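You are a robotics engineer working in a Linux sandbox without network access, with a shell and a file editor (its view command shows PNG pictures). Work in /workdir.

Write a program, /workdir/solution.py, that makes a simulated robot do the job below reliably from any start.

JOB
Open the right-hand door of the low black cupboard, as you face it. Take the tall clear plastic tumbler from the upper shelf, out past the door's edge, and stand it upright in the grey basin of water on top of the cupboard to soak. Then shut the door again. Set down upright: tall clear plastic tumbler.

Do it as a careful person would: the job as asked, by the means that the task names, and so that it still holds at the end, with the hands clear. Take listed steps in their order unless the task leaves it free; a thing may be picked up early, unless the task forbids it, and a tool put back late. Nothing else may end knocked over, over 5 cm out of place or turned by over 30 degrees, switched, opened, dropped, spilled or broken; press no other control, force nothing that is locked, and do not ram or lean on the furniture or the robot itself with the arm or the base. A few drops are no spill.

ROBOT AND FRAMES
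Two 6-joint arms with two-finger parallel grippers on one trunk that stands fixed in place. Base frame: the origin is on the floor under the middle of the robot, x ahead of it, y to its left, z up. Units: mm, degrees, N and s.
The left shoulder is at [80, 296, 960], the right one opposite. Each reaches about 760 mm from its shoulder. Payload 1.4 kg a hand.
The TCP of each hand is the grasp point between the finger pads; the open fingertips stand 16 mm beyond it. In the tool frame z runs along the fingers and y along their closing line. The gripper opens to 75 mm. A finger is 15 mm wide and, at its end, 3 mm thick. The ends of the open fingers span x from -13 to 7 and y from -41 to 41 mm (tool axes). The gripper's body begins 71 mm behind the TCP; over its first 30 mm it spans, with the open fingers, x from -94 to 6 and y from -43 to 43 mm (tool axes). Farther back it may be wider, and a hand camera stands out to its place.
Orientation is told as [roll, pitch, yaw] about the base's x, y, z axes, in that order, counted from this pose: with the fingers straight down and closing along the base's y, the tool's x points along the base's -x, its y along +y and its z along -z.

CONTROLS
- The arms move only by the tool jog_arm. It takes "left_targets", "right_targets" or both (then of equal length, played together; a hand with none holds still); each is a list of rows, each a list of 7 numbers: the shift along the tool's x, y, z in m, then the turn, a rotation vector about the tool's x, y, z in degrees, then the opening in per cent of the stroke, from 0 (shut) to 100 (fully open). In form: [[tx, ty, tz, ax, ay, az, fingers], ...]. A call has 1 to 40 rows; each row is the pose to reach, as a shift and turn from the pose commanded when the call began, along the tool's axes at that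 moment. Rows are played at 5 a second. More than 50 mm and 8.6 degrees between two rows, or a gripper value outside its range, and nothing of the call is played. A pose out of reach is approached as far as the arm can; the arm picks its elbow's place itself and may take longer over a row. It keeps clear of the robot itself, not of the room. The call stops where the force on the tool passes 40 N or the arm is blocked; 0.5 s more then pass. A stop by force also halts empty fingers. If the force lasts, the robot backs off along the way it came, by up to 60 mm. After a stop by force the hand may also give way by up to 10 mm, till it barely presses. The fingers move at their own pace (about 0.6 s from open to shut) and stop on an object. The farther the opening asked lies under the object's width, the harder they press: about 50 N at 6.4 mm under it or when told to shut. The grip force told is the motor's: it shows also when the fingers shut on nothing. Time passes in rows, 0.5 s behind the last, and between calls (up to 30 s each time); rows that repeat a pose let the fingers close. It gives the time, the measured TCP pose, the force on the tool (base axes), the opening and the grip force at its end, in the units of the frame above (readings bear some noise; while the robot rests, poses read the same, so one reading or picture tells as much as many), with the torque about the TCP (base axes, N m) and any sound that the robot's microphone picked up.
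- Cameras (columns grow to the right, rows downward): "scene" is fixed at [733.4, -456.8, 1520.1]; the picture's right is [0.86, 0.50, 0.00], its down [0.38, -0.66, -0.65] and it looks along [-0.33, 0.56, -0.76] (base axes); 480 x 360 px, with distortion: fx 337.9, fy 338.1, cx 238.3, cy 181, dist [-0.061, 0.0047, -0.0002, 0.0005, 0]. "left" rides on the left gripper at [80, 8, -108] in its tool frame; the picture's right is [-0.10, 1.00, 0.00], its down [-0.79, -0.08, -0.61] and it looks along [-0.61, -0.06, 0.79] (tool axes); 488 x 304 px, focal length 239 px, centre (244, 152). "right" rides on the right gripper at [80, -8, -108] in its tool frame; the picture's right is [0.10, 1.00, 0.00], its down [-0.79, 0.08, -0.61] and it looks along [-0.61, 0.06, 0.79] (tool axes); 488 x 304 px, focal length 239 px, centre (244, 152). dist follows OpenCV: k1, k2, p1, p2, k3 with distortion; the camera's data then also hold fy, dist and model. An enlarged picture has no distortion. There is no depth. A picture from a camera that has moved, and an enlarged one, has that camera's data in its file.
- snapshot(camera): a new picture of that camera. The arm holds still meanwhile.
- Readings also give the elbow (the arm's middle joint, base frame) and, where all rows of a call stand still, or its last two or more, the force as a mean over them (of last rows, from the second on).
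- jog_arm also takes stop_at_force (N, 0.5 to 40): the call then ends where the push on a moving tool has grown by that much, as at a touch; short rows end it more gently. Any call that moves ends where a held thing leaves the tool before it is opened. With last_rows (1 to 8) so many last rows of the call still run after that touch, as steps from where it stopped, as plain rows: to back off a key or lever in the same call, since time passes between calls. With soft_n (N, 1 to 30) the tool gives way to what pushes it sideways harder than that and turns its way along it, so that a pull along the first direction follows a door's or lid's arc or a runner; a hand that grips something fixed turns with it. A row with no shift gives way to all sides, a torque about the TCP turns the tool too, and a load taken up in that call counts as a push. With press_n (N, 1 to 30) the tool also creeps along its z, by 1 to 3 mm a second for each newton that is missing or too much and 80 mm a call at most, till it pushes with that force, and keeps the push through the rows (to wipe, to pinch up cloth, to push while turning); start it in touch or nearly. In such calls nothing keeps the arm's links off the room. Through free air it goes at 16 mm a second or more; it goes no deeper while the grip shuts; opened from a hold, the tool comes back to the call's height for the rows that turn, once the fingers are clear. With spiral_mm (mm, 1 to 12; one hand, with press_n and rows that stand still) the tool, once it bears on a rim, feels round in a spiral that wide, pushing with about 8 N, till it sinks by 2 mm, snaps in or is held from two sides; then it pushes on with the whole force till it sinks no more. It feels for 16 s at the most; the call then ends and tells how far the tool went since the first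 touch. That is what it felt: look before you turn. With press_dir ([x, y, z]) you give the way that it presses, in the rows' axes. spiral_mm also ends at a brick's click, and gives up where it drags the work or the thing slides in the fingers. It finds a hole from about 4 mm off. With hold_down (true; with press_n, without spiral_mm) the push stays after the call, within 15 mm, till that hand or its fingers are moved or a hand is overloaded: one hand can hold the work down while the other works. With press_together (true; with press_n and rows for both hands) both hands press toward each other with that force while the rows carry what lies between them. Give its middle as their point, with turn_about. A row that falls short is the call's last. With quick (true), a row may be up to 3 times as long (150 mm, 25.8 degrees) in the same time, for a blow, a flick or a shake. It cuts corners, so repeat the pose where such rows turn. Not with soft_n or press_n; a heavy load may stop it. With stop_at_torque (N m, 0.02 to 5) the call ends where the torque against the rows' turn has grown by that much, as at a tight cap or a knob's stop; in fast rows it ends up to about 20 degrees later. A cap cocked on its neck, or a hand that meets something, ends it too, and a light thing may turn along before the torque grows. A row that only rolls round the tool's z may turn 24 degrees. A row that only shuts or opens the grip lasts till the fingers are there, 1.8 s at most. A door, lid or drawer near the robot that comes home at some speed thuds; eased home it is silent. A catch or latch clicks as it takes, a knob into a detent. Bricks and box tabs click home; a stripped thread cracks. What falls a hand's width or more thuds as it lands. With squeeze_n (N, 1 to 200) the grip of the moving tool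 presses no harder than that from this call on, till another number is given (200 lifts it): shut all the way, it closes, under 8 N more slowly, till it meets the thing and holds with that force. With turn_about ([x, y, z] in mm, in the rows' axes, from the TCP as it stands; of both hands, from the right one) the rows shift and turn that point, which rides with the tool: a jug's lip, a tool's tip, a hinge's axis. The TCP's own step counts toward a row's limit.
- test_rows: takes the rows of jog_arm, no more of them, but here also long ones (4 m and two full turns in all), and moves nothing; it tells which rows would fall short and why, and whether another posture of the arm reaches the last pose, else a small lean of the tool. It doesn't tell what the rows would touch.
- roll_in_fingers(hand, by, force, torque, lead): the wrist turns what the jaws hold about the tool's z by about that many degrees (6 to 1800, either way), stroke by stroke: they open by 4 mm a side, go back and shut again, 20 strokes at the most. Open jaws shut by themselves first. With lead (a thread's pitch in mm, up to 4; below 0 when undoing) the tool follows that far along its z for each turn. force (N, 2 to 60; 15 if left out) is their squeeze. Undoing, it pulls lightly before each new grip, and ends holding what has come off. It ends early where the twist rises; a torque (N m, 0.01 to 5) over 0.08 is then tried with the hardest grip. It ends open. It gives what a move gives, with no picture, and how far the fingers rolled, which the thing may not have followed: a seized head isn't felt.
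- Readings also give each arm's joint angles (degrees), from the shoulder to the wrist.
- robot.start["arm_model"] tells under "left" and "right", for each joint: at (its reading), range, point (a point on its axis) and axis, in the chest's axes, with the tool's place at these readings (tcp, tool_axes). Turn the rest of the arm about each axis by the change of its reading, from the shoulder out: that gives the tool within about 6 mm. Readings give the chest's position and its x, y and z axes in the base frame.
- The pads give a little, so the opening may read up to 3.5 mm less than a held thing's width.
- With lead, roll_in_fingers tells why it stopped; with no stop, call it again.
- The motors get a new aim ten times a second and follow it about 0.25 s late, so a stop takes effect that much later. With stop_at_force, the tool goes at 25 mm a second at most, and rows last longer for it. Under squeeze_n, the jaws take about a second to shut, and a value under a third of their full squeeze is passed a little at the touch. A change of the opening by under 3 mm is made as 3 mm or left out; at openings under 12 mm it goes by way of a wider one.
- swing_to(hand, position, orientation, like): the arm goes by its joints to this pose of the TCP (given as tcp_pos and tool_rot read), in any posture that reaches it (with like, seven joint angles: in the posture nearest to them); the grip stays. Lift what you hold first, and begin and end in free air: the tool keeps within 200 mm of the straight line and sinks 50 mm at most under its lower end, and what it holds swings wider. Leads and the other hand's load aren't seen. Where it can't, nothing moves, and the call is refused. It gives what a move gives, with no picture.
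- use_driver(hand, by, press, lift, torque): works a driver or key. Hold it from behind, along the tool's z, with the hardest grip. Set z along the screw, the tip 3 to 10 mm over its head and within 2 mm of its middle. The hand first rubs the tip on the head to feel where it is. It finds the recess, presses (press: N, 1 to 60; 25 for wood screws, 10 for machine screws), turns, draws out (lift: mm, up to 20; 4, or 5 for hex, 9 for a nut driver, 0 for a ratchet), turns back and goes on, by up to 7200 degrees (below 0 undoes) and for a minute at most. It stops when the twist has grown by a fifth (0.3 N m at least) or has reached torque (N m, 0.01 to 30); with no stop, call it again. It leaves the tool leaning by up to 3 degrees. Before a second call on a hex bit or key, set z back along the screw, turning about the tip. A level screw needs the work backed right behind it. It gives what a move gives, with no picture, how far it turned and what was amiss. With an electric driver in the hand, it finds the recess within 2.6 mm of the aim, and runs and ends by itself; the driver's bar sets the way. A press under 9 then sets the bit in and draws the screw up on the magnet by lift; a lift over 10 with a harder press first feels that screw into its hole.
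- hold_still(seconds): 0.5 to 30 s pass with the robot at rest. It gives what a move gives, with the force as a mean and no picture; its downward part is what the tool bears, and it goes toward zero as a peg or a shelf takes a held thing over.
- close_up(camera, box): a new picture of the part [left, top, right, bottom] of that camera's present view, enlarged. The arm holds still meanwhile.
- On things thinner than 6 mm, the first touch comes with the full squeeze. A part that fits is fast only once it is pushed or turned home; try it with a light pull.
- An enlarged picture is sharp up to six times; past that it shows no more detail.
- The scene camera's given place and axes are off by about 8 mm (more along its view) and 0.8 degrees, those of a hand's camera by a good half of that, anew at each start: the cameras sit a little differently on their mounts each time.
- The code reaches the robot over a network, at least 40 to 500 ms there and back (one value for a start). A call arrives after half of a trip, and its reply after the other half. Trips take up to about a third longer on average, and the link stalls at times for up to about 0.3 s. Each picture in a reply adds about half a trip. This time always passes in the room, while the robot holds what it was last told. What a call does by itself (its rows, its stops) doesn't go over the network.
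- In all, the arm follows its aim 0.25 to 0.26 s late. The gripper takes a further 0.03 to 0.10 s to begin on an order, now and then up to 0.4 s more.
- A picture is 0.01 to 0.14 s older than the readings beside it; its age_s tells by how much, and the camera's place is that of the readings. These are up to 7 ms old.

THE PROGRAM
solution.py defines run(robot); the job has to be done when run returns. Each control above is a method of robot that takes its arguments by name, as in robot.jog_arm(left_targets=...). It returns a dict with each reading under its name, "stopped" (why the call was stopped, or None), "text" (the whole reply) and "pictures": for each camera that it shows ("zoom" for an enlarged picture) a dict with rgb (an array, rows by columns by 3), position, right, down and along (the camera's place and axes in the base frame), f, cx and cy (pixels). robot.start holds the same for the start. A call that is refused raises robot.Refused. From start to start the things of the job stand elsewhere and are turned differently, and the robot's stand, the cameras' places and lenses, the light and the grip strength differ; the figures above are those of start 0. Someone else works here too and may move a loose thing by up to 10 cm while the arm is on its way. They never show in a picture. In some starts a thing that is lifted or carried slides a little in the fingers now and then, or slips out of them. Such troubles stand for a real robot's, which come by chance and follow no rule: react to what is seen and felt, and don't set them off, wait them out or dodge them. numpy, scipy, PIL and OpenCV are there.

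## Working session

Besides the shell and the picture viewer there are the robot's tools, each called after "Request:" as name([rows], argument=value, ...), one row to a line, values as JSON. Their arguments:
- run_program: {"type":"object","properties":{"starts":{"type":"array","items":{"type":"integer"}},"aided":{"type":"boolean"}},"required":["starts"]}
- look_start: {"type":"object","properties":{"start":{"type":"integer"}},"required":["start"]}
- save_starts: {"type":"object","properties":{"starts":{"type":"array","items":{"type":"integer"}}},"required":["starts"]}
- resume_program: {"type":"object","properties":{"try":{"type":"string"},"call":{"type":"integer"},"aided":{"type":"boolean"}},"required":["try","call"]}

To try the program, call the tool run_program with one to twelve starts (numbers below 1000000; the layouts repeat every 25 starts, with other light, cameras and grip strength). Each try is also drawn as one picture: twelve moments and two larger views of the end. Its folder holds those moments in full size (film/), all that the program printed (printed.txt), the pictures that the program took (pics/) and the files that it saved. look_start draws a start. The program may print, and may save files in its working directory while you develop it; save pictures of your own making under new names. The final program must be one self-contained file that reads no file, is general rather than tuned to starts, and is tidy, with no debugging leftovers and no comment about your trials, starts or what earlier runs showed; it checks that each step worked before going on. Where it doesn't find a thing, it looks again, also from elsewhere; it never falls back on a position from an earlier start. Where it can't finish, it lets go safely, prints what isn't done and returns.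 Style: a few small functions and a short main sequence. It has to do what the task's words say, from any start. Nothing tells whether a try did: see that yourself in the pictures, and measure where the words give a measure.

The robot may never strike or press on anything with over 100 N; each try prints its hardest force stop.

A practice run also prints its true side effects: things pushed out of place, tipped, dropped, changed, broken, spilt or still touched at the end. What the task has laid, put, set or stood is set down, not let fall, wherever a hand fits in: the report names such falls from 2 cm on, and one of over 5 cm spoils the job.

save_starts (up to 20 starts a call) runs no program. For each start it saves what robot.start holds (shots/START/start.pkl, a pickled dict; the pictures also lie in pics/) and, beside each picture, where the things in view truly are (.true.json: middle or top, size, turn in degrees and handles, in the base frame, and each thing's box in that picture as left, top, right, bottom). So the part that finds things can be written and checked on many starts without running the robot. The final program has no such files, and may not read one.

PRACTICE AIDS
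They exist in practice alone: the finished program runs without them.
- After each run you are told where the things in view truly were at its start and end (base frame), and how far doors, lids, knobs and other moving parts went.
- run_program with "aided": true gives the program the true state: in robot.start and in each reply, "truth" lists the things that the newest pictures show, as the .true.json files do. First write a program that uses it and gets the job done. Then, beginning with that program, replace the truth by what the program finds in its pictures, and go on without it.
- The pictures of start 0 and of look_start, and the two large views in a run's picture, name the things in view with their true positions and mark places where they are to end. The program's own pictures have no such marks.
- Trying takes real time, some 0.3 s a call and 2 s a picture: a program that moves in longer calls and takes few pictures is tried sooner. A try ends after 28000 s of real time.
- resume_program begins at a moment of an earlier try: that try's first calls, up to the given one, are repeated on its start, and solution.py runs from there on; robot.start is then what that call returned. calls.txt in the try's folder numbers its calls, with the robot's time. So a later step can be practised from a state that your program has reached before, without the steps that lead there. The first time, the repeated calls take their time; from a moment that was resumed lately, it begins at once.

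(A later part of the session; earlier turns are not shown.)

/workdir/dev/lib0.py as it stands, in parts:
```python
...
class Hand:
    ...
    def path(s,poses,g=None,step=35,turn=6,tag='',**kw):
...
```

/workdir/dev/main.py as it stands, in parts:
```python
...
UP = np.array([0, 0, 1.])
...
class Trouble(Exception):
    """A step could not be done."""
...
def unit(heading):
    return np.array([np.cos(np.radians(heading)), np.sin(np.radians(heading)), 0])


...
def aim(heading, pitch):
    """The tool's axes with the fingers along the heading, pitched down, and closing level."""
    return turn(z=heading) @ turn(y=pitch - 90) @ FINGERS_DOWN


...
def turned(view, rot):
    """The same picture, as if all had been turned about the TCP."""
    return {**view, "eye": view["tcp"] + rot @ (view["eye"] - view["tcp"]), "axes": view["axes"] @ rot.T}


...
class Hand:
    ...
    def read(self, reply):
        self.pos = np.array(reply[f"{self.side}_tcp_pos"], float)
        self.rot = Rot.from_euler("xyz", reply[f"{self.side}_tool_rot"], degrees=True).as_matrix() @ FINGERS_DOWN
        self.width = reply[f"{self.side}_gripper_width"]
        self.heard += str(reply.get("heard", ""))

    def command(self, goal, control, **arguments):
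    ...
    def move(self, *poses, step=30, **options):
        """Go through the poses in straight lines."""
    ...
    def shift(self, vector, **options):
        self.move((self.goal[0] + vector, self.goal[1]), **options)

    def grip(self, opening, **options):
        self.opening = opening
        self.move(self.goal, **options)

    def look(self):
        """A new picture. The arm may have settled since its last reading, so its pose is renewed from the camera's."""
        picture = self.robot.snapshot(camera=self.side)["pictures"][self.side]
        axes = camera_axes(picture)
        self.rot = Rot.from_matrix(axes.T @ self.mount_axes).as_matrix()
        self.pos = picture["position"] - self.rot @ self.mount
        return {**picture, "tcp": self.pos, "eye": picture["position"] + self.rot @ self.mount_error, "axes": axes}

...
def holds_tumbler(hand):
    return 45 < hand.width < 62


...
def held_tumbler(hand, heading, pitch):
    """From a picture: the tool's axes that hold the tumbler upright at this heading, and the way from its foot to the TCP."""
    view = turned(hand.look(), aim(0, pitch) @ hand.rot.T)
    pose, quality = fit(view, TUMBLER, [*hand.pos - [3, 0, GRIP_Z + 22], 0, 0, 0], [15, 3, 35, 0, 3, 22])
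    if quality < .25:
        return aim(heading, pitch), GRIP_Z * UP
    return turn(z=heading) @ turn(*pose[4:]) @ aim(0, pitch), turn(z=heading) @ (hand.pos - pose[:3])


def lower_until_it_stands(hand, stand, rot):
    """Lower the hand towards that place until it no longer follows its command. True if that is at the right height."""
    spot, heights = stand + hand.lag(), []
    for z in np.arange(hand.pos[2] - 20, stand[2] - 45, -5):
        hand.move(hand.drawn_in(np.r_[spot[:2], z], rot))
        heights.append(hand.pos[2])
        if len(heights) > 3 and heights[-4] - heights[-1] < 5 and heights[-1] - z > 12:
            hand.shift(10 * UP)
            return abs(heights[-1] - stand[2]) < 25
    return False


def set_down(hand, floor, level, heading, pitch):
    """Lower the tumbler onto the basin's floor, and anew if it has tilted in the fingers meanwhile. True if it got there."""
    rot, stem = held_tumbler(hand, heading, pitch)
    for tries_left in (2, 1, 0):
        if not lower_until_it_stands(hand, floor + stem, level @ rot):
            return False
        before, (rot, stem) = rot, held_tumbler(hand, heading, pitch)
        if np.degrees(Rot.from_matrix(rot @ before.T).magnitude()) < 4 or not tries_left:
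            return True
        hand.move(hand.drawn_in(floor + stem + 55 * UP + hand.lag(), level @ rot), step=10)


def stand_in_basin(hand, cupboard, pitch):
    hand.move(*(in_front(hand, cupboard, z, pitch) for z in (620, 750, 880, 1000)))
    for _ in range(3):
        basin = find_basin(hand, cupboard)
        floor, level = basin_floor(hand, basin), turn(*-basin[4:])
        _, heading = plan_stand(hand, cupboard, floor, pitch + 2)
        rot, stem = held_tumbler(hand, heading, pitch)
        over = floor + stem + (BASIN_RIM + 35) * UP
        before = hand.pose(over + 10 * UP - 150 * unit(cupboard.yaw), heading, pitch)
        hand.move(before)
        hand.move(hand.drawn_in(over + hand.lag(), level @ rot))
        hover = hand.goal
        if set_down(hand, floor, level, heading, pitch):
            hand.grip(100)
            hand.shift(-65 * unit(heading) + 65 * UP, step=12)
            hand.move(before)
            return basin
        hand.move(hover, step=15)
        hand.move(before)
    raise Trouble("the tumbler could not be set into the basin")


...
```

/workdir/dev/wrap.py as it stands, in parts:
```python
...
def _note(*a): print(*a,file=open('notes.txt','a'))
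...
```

View /workdir/pics/sheet.png

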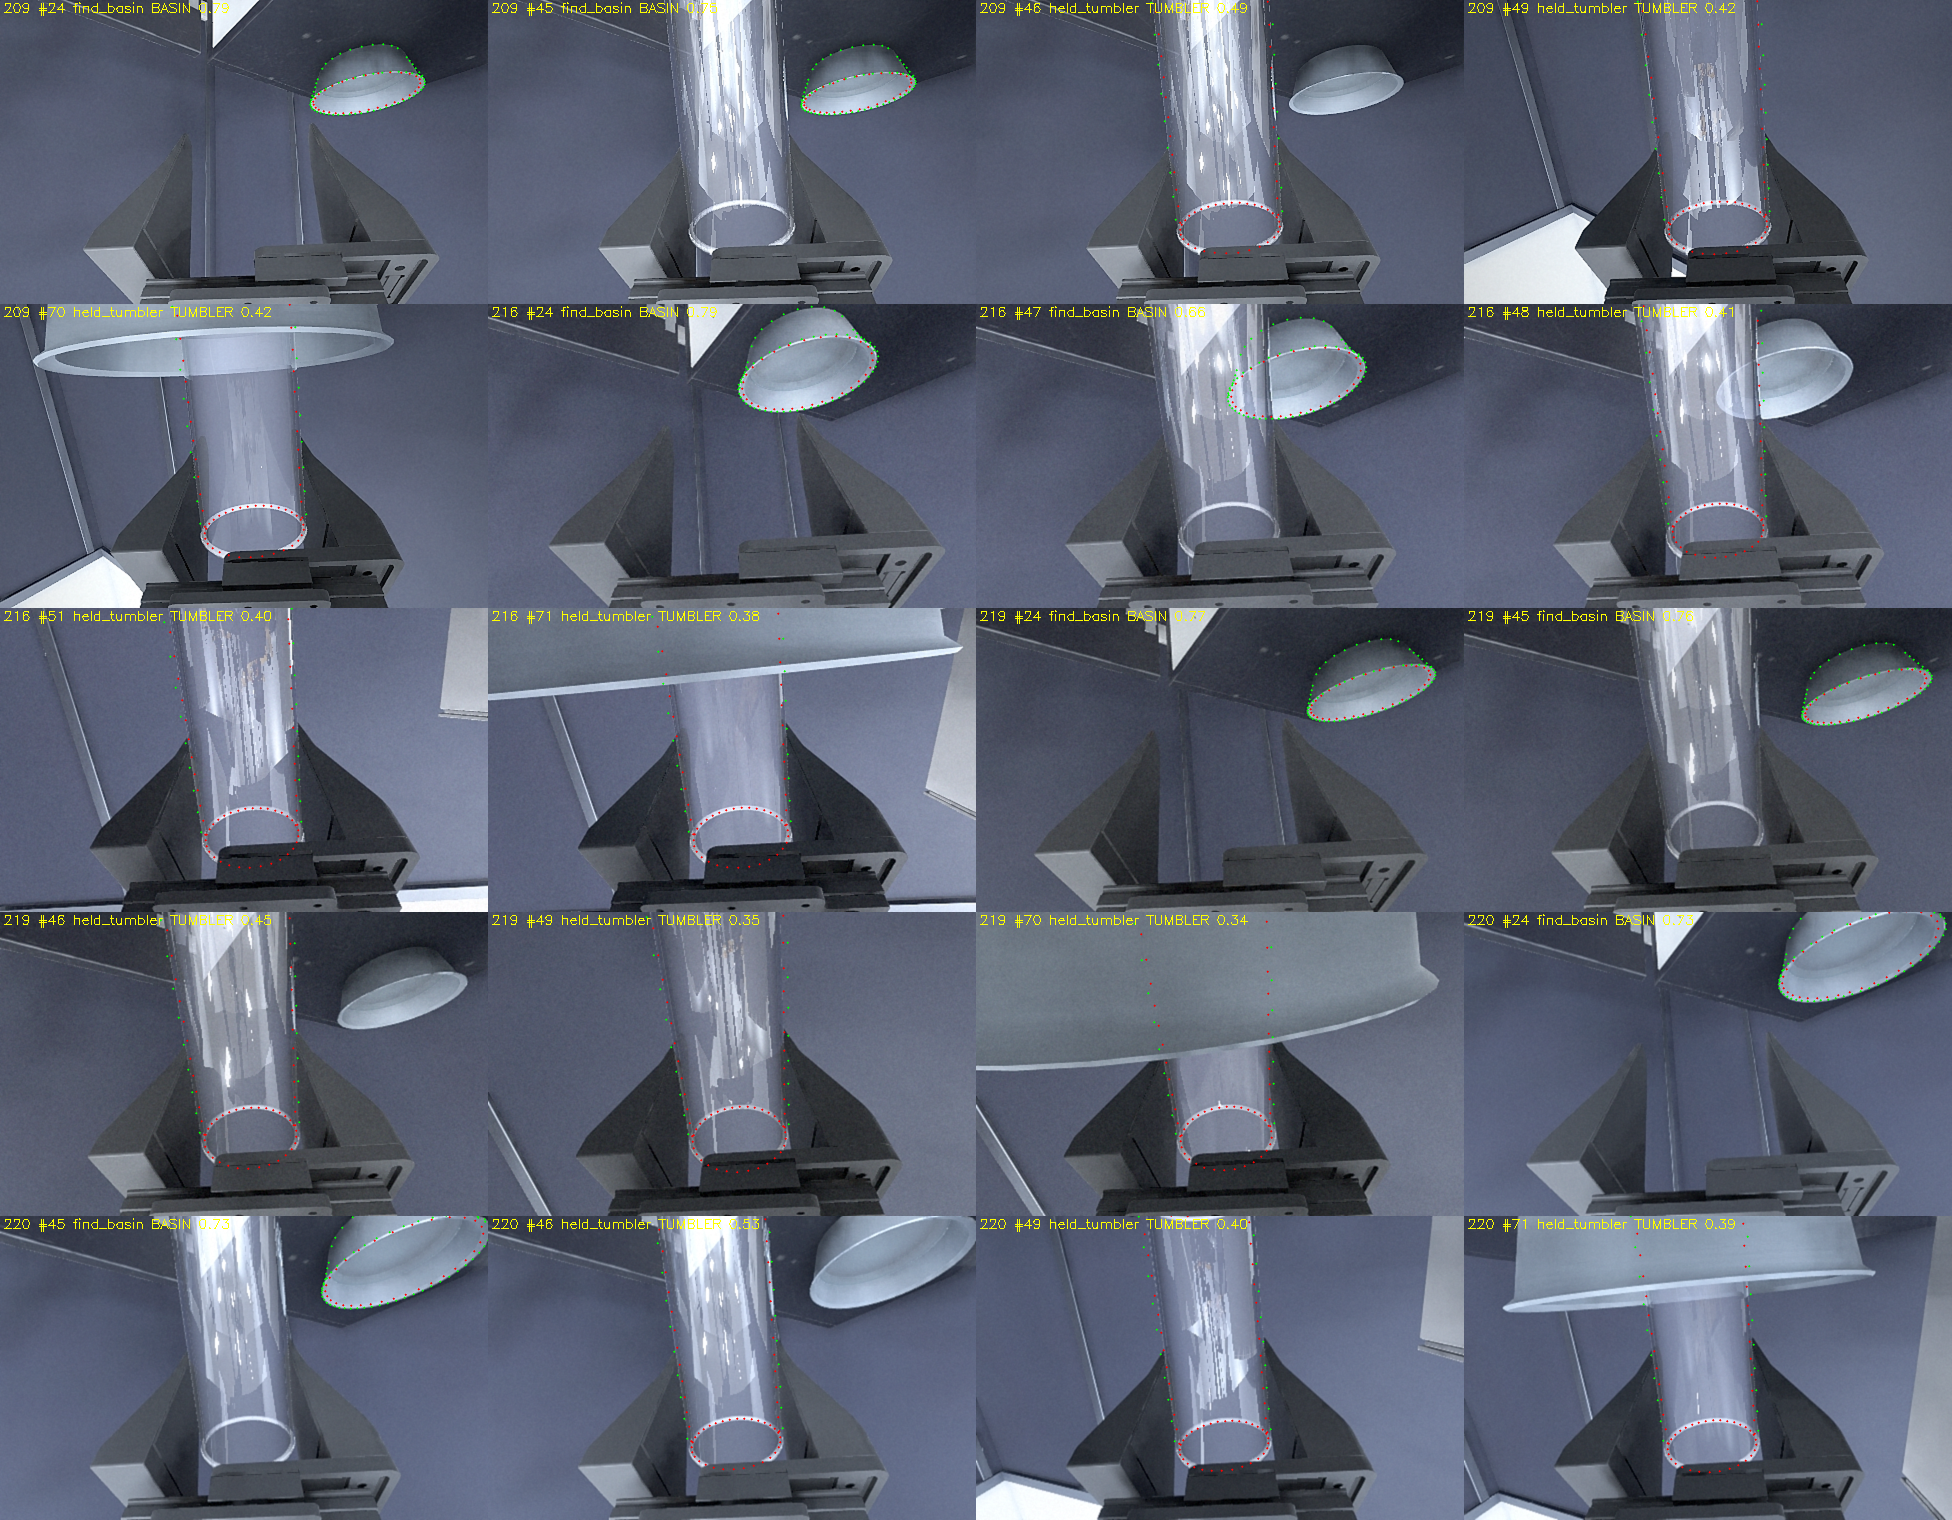

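```bash
cd /workdir/dev && cp main.py main_v4.py && python - <<'E'
s=open('main.py').read()
def rep(a,b):
    global s
    assert s.count(a)==1,a
    s=s.replace(a,b)
rep('''    view = turned(hand.look(), aim(0, pitch) @ hand.rot.T)
''','''    if not holds_tumbler(hand):
        raise Trouble("the tumbler slipped out of the fingers")
    view = turned(hand.look(), aim(0, pitch) @ hand.rot.T)
''')
rep('''    """Lower the hand towards that place until it no longer follows its command. True if that is at the right height."""
''','''    """Lower the hand towards that place until it no longer follows its command, which must be at the right height."""
''')
rep('''            hand.shift(10 * UP)
            return abs(heights[-1] - stand[2]) < 25
    return False
''','''            break
    hand.shift(10 * UP)
    if abs(heights[-1] - stand[2]) > 25:
        raise Trouble("the tumbler did not come down on the basin's floor")
''')
rep('''and anew if it has tilted in the fingers meanwhile. True if it got there."""''','''and anew if it has tilted in the fingers meanwhile."""''')
rep('''        if not lower_until_it_stands(hand, floor + stem, level @ rot):
            return False
''','''        lower_until_it_stands(hand, floor + stem, level @ rot)
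''')
rep('''< 4 or not tries_left:
            return True
''','''< 4 or not tries_left:
            return
''')
rep('''        if set_down(hand, floor, level, heading, pitch):
            hand.grip(100)
            hand.shift(-65 * unit(heading) + 65 * UP, step=12)
            hand.move(before)
            return basin
        hand.move(hover, step=15)
        hand.move(before)
''','''        try:
            set_down(hand, floor, level, heading, pitch)
        except Trouble:
            hand.move(hover, step=15)
            hand.move(before)
        else:
            hand.grip(100)
            hand.shift(-65 * unit(heading) + 65 * UP, step=12)
            hand.move(before)
            return basin
''')
open('main.py','w').write(s)
E
sed -n '/^def held_tumbler/,/^def check_standing/p' main.py; cat fault.py; ls
```

```text
def held_tumbler(hand, heading, pitch):
    """From a picture: the tool's axes that hold the tumbler upright at this heading, and the way from its foot to the TCP."""
    if not holds_tumbler(hand):
        raise Trouble("the tumbler slipped out of the fingers")
    view = turned(hand.look(), aim(0, pitch) @ hand.rot.T)
    pose, quality = fit(view, TUMBLER, [*hand.pos - [3, 0, GRIP_Z + 22], 0, 0, 0], [15, 3, 35, 0, 3, 22])
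    if quality < .25:
        return aim(heading, pitch), GRIP_Z * UP
    return turn(z=heading) @ turn(*pose[4:]) @ aim(0, pitch), turn(z=heading) @ (hand.pos - pose[:3])


def lower_until_it_stands(hand, stand, rot):
    """Lower the hand towards that place until it no longer follows its command, which must be at the right height."""
    spot, heights = stand + hand.lag(), []
    for z in np.arange(hand.pos[2] - 20, stand[2] - 45, -5):
        hand.move(hand.drawn_in(np.r_[spot[:2], z], rot))
        heights.append(hand.pos[2])
        if len(heights) > 3 and heights[-4] - heights[-1] < 5 and heights[-1] - z > 12:
            break
    hand.shift(10 * UP)
    if abs(heights[-1] - stand[2]) > 25:
        raise Trouble("the tumbler did not come down on the basin's floor")


def set_down(hand, floor, level, heading, pitch):
    """Lower the tumbler onto the basin's floor, and anew if it has tilted in the fingers meanwhile."""
    rot, stem = held_tumbler(hand, heading, pitch)
    for tries_left in (2, 1, 0):
        lower_until_it_stands(hand, floor + stem, level @ rot)
        before, (rot, stem) = rot, held_tumbler(hand, heading, pitch)
        if np.degrees(Rot.from_matrix(rot @ before.T).magnitude()) < 4 or not tries_left:
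            return
        hand.move(hand.drawn_in(floor + stem + 55 * UP + hand.lag(), level @ rot), step=10)


def stand_in_basin(hand, cupboard, pitch):
    hand.move(*(in_front(hand, cupboard, z, pitch) for z in (620, 750, 880, 1000)))
    for _ in range(3):
        basin = find_basin(hand, cupboard)
        floor, level = basin_floor(hand, basin), turn(*-basin[4:])
        _, heading = plan_stand(hand, cupboard, floor, pitch + 2)
        rot, stem = held_tumbler(hand, heading, pitch)
        over = floor + stem + (BASIN_RIM + 35) * UP
        before = hand.pose(over + 10 * UP - 150 * unit(cupboard.yaw), heading, pitch)
        hand.move(before)
        hand.move(hand.drawn_in(over + hand.lag(), level @ rot))
        hover = hand.goal
        try:
            set_down(hand, floor, level, heading, pitch)
        except Trouble:
            hand.move(hover, step=15)
            hand.move(before)
        else:
            hand.grip(100)
            hand.shift(-65 * unit(heading) + 65 * UP, step=12)
            hand.move(before)
            return basin
    raise Trouble("the tumbler could not be set into the basin")


def check_standing(hand, cupboard, basin):


# ======== development: a made-up lean at the set-down, to learn how much the tumbler tolerates
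_run2=run;_S={};_ht=held_tumbler
def held_tumbler(hand,heading,pitch):
    rot,stem=_ht(hand,heading,pitch);t=turn(*_S['lean']*unit(heading+90));return t@rot,t@stem
def run(robot):
    g=np.random.default_rng(int(abs(sum(robot.start['left_joint angles'])+sum(robot.start['left_ft_force']))*1000))
    _S.update(lean=int(g.choice([-8,6,9,12])));_note('    FAULT',_S)
    _run2(robot)
an1.py
an2.py
an3.py
an4.py
an5.py
calib.py
cam.py
col.py
col2.py
data.py
e1.py
e2.py
e3.py
e4.py
e5.py
e6.py
fault.py
fits.py
gs.py
kin.py
lay.pkl
lay.py
lean.py
lean2.py
lib0.py
main.py
main_v1.py
main_v2.py
main_v3.py
main_v4.py
mk.sh
mont.py
o1.txt
o2.txt
ov.py
plan.py
plan2.py
rep.py
t1.py
t2.py
t20.py
t21.py
t22.py
t23.py
t24.py
t25.py
t26.py
t27.py
t3.py
t30.py
t31.py
t32.py
t33.py
t34.py
t4.py
t40.py
t41.py
t42.pkl
t42.py
t5.py
t6.py
t7.py
t8.py
tr.py
tv.py
vis.py
wrap.py
```

```bash
cd /workdir/dev && cat > fault2.py <<'E'


# ======== development: a made-up error in the basin's place at the first try, to exercise the retry
_run2=run;_S={};_fb=find_basin
def find_basin(hand,cupboard):
    b=_fb(hand,cupboard);_S['n']+=1
    if _S['n']==2: b=b.copy();b[:3]+=_S['off']
    return b
def run(robot):
    g=np.random.default_rng(int(abs(sum(robot.start['left_joint angles'])+sum(robot.start['left_ft_force']))*1000))
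    _S.update(n=0,off=g.uniform(65,95)*unit(g.uniform(170,330)));_note('    FAULT',_S)
    _run2(robot)
E
cat main.py wrap.py fault2.py > ../solution.py; python -m pyflakes main.py; python -c "import sys;sys.path.insert(0,'/workdir');import solution;print('ok')"
```

```text
ok
python3.13: No module named pyflakes
```

Request:
run_program(starts=[226,227,228,230])

```text
start 226: the program ran to its end; ended at 149 s after 101 calls; force stops 0; side effects: none; picture: runs/033_start226/film.png
truly, at the start (base frame, mm): right black cupboard door middle [534.0, 224.0, 441.0], turned to 0.0 degrees (shut 0.0, open 108.0); water basin top [646.0, 352.0, 804.0], turned 167.0 degrees; carton front flap middle [433.0, 501.0, 998.0], turned to -0.0 degrees (shut 0.0, open 200.0); carton right flap middle [502.0, 469.0, 994.0], turned to -0.0 degrees (shut 0.0, open 200.0); spares carton middle [467.0, 523.0, 896.0], turned -57.0 degrees; carton back flap middle [501.0, 545.0, 998.0], turned to -0.0 degrees (shut 0.0, open 200.0); water basin middle [646.0, 352.0, 829.0], turned 167.0 degrees
truly, at the end (base frame, mm): right black cupboard door middle [534.0, 224.0, 441.0], turned to 0.0 degrees (shut 0.0, open 108.0); tall tumbler middle [640.0, 338.0, 874.0], turned -43.0 degrees; water basin top [646.0, 352.0, 804.0], turned 166.0 degrees; carton front flap middle [433.0, 501.0, 998.0], turned to -0.0 degrees (shut 0.0, open 200.0); carton right flap middle [502.0, 469.0, 994.0], turned to -0.0 degrees (shut 0.0, open 200.0); carton back flap middle [501.0, 545.0, 998.0], turned to -0.0 degrees (shut 0.0, open 200.0); spares carton middle [467.0, 523.0, 896.0], turned -57.0 degrees; water basin middle [646.0, 352.0, 829.0], turned 166.0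 degrees; left black cupboard door middle [252.0, 506.0, 441.0], turned to 0.0 degrees (shut 0.0, open 108.0)
truly, parts that move: right black cupboard door turns from 0 (shut) to 108 (open) degrees: 0 at the start, 0 to 89.9 on the way, 0 at the end; carton front flap turns from 0 (shut) to 200 (open) degrees: -0 at the start, -0 to -0 on the way, -0 at the end; carton right flap turns from 0 (shut) to 200 (open) degrees: -0 at the start, -0 to -0 on the way, -0 at the end; carton back flap turns from 0 (shut) to 200 (open) degrees: -0 at the start, -0 to -0 on the way, -0 at the end; left black cupboard door turns from 0 (shut) to 108 (open) degrees: 0 at the start, 0 to 0 on the way, 0 at the end

start 227: the program ran to its end; ended at 141 s after 101 calls; force stops 0; side effects: none; picture: runs/033_start227/film.png
truly, at the start (base frame, mm): right black cupboard door middle [499.0, 189.0, 441.0], turned to 0.0 degrees (shut 0.0, open 108.0); water basin top [654.0, 239.0, 804.0], turned -18.0 degrees; carton front flap middle [397.0, 466.0, 998.0], turned to -0.0 degrees (shut 0.0, open 200.0); carton right flap middle [467.0, 434.0, 994.0], turned to -0.0 degrees (shut 0.0, open 200.0); spares carton middle [431.0, 488.0, 896.0], turned -57.0 degrees; carton back flap middle [465.0, 510.0, 998.0], turned to -0.0 degrees (shut 0.0, open 200.0); water basin middle [654.0, 239.0, 829.0], turned -18.0 degrees
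truly, at the end (base frame, mm): right black cupboard door middle [498.0, 189.0, 441.0], turned to 0.0 degrees (shut 0.0, open 108.0); tall tumbler middle [667.0, 223.0, 874.0], turned -55.0 degrees; water basin top [654.0, 239.0, 804.0], turned -18.0 degrees; carton front flap middle [397.0, 466.0, 998.0], turned to -0.0 degrees (shut 0.0, open 200.0); carton right flap middle [467.0, 434.0, 994.0], turned to -0.0 degrees (shut 0.0, open 200.0); carton back flap middle [465.0, 510.0, 998.0], turned to -0.0 degrees (shut 0.0, open 200.0); spares carton middle [431.0, 488.0, 896.0], turned -57.0 degrees; water basin middle [654.0, 239.0, 829.0], turned -18.0 degrees; left black cupboard door middle [217.0, 470.0, 441.0], turned to 0.0 degrees (shut 0.0, open 108.0)
truly, parts that move: right black cupboard door turns from 0 (shut) to 108 (open) degrees: 0 at the start, 0 to 86.6 on the way, 0 at the end; carton front flap turns from 0 (shut) to 200 (open) degrees: -0 at the start, -0 to -0 on the way, -0 at the end; carton right flap turns from 0 (shut) to 200 (open) degrees: -0 at the start, -0 to -0 on the way, -0 at the end; carton back flap turns from 0 (shut) to 200 (open) degrees: -0 at the start, -0 to -0 on the way, -0 at the end; left black cupboard door turns from 0 (shut) to 108 (open) degrees: 0 at the start, 0 to 0 on the way, 0 at the end

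start 228: the program ran to its end; ended at 145 s after 113 calls; force stops 0; side effects: none; picture: runs/033_start228/film.png
truly, at the start (base frame, mm): right black cupboard door middle [569.0, 118.0, 441.0], turned to 0.0 degrees (shut 0.0, open 108.0); water basin top [669.0, 221.0, 804.0], turned -132.0 degrees; carton front flap middle [468.0, 395.0, 998.0], turned to -0.0 degrees (shut 0.0, open 200.0); carton right flap middle [537.0, 363.0, 994.0], turned to -0.0 degrees (shut 0.0, open 200.0); spares carton middle [502.0, 417.0, 896.0], turned -57.0 degrees; carton back flap middle [536.0, 440.0, 998.0], turned to -0.0 degrees (shut 0.0, open 200.0); water basin middle [669.0, 221.0, 829.0], turned -132.0 degrees
truly, at the end (base frame, mm): right black cupboard door middle [569.0, 118.0, 441.0], turned to 0.0 degrees (shut 0.0, open 108.0); tall tumbler middle [664.0, 226.0, 874.0], turned -44.0 degrees; water basin top [669.0, 221.0, 804.0], turned -132.0 degrees; carton front flap middle [468.0, 395.0, 998.0], turned to -0.0 degrees (shut 0.0, open 200.0); carton right flap middle [537.0, 363.0, 994.0], turned to -0.0 degrees (shut 0.0, open 200.0); carton back flap middle [536.0, 440.0, 998.0], turned to -0.0 degrees (shut 0.0, open 200.0); spares carton middle [502.0, 417.0, 896.0], turned -57.0 degrees; water basin middle [669.0, 221.0, 829.0], turned -132.0 degrees; left black cupboard door middle [287.0, 400.0, 441.0], turned to 0.0 degrees (shut 0.0, open 108.0)
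truly, parts that move: right black cupboard door turns from 0 (shut) to 108 (open) degrees: 0 at the start, 0 to 90.2 on the way, 0 at the end; carton front flap turns from 0 (shut) to 200 (open) degrees: -0 at the start, -0 to -0 on the way, -0 at the end; carton right flap turns from 0 (shut) to 200 (open) degrees: -0 at the start, -0 to -0 on the way, -0 at the end; carton back flap turns from 0 (shut) to 200 (open) degrees: -0 at the start, -0 to -0 on the way, -0 at the end; left black cupboard door turns from 0 (shut) to 108 (open) degrees: 0 at the start, 0 to 0 on the way, 0 at the end

start 230: the program ran to its end; ended at 139 s after 100 calls; force stops 0; side effects: none; picture: runs/033_start230/film.png
truly, at the start (base frame, mm): right black cupboard door middle [499.0, 188.0, 441.0], turned to 0.0 degrees (shut 0.0, open 108.0); carton front flap middle [397.0, 466.0, 998.0], turned to -0.0 degrees (shut 0.0, open 200.0); carton right flap middle [467.0, 433.0, 994.0], turned to -0.0 degrees (shut 0.0, open 200.0); spares carton middle [431.0, 488.0, 896.0], turned -57.0 degrees; carton back flap middle [465.0, 510.0, 998.0], turned to -0.0 degrees (shut 0.0, open 200.0)
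truly, at the end (base frame, mm): right black cupboard door middle [499.0, 188.0, 441.0], turned to 0.0 degrees (shut 0.0, open 108.0); tall tumbler middle [716.0, 283.0, 874.0], turned -56.0 degrees; water basin top [707.0, 294.0, 804.0], turned -56.0 degrees; carton front flap middle [397.0, 466.0, 998.0], turned to -0.0 degrees (shut 0.0, open 200.0); carton right flap middle [467.0, 433.0, 994.0], turned to -0.0 degrees (shut 0.0, open 200.0); carton back flap middle [465.0, 510.0, 998.0], turned to -0.0 degrees (shut 0.0, open 200.0); spares carton middle [431.0, 488.0, 896.0], turned -57.0 degrees; left black cupboard door middle [217.0, 470.0, 441.0], turned to 0.0 degrees (shut 0.0, open 108.0)
truly, parts that move: right black cupboard door turns from 0 (shut) to 108 (open) degrees: 0 at the start, 0 to 88.7 on the way, 0 at the end; carton front flap turns from 0 (shut) to 200 (open) degrees: -0 at the start, -0 to -0 on the way, -0 at the end; carton right flap turns from 0 (shut) to 200 (open) degrees: -0 at the start, -0 to -0 on the way, -0 at the end; carton back flap turns from 0 (shut) to 200 (open) degrees: -0 at the start, -0 to -0 on the way, -0 at the end; left black cupboard door turns from 0 (shut) to 108 (open) degrees: 0 at the start, 0 to 0 on the way, 0 at the end
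```

```bash
cd /workdir && cp dev/main.py solution.py && python -c "import solution; print('ok')" && grep -n "open(\|pickle\|truth\|print(" solution.py; grep -n "#" solution.py | cut -c1-170; awk '{ if (length($0)>128) print NR, length($0) }' solution.py; python - <<'E'
import ast,re
s=open('/workdir/solution.py').read();t=ast.parse(s)
names=[n.name for n in ast.walk(t) if isinstance(n,(ast.FunctionDef,ast.ClassDef))]+[x.id for n in t.body if isinstance(n,ast.Assign) for y in n.targets for x in ast.walk(y) if isinstance(x,ast.Name)]
print('unused:',[n for n in names if len(re.findall(r'\b'+n+r'\b',s))<2])
E
```

```text
ok
43:        print(f"Not done: {task} ({why})")
18:# The cupboard in its own axes: x inwards and y to the left, from the floor under the right door's hinge.
21:PANELS = np.array([[[0, 399, 80], [18, 800, 800]],       # left door
22:                   [[-45, 438, 585], [0, 452, 757]],     # its handle
23:                   [[18, 0, 780], [420, 800, 800]],      # top
24:                   [[75, 370, 800], [270, 575, 1000]],   # carton on the top
25:                   [[25, 0, 431], [420, 800, 449]],      # shelf
26:                   [[-400, -18, 0], [420, 18, 800]]])    # right side and open door
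27:GRIP_Z, LIFT = 90, 28                                    # over the tumbler's foot; off the shelf
29:PARKED = np.array([330, 250, 1120.])                     # the left hand, clear of the door and the right arm
31:Grip = namedtuple("Grip", "heading pitch sidestep depth")   # the TCP lies that far to the right of and past the tumbler's axis
46:# ---------------------------------------------------------------- geometry
87:# ---------------------------------------------------------------- seeing
89:EDGE, BRIGHT, DARK, TINT = range(4)      # a step that is bright on its left; a bright line; a dark line; a step in blueness
215:# ---------------------------------------------------------------- moving
331:# ---------------------------------------------------------------- the door
426:# ---------------------------------------------------------------- the tumbler
unused: ['run']
```

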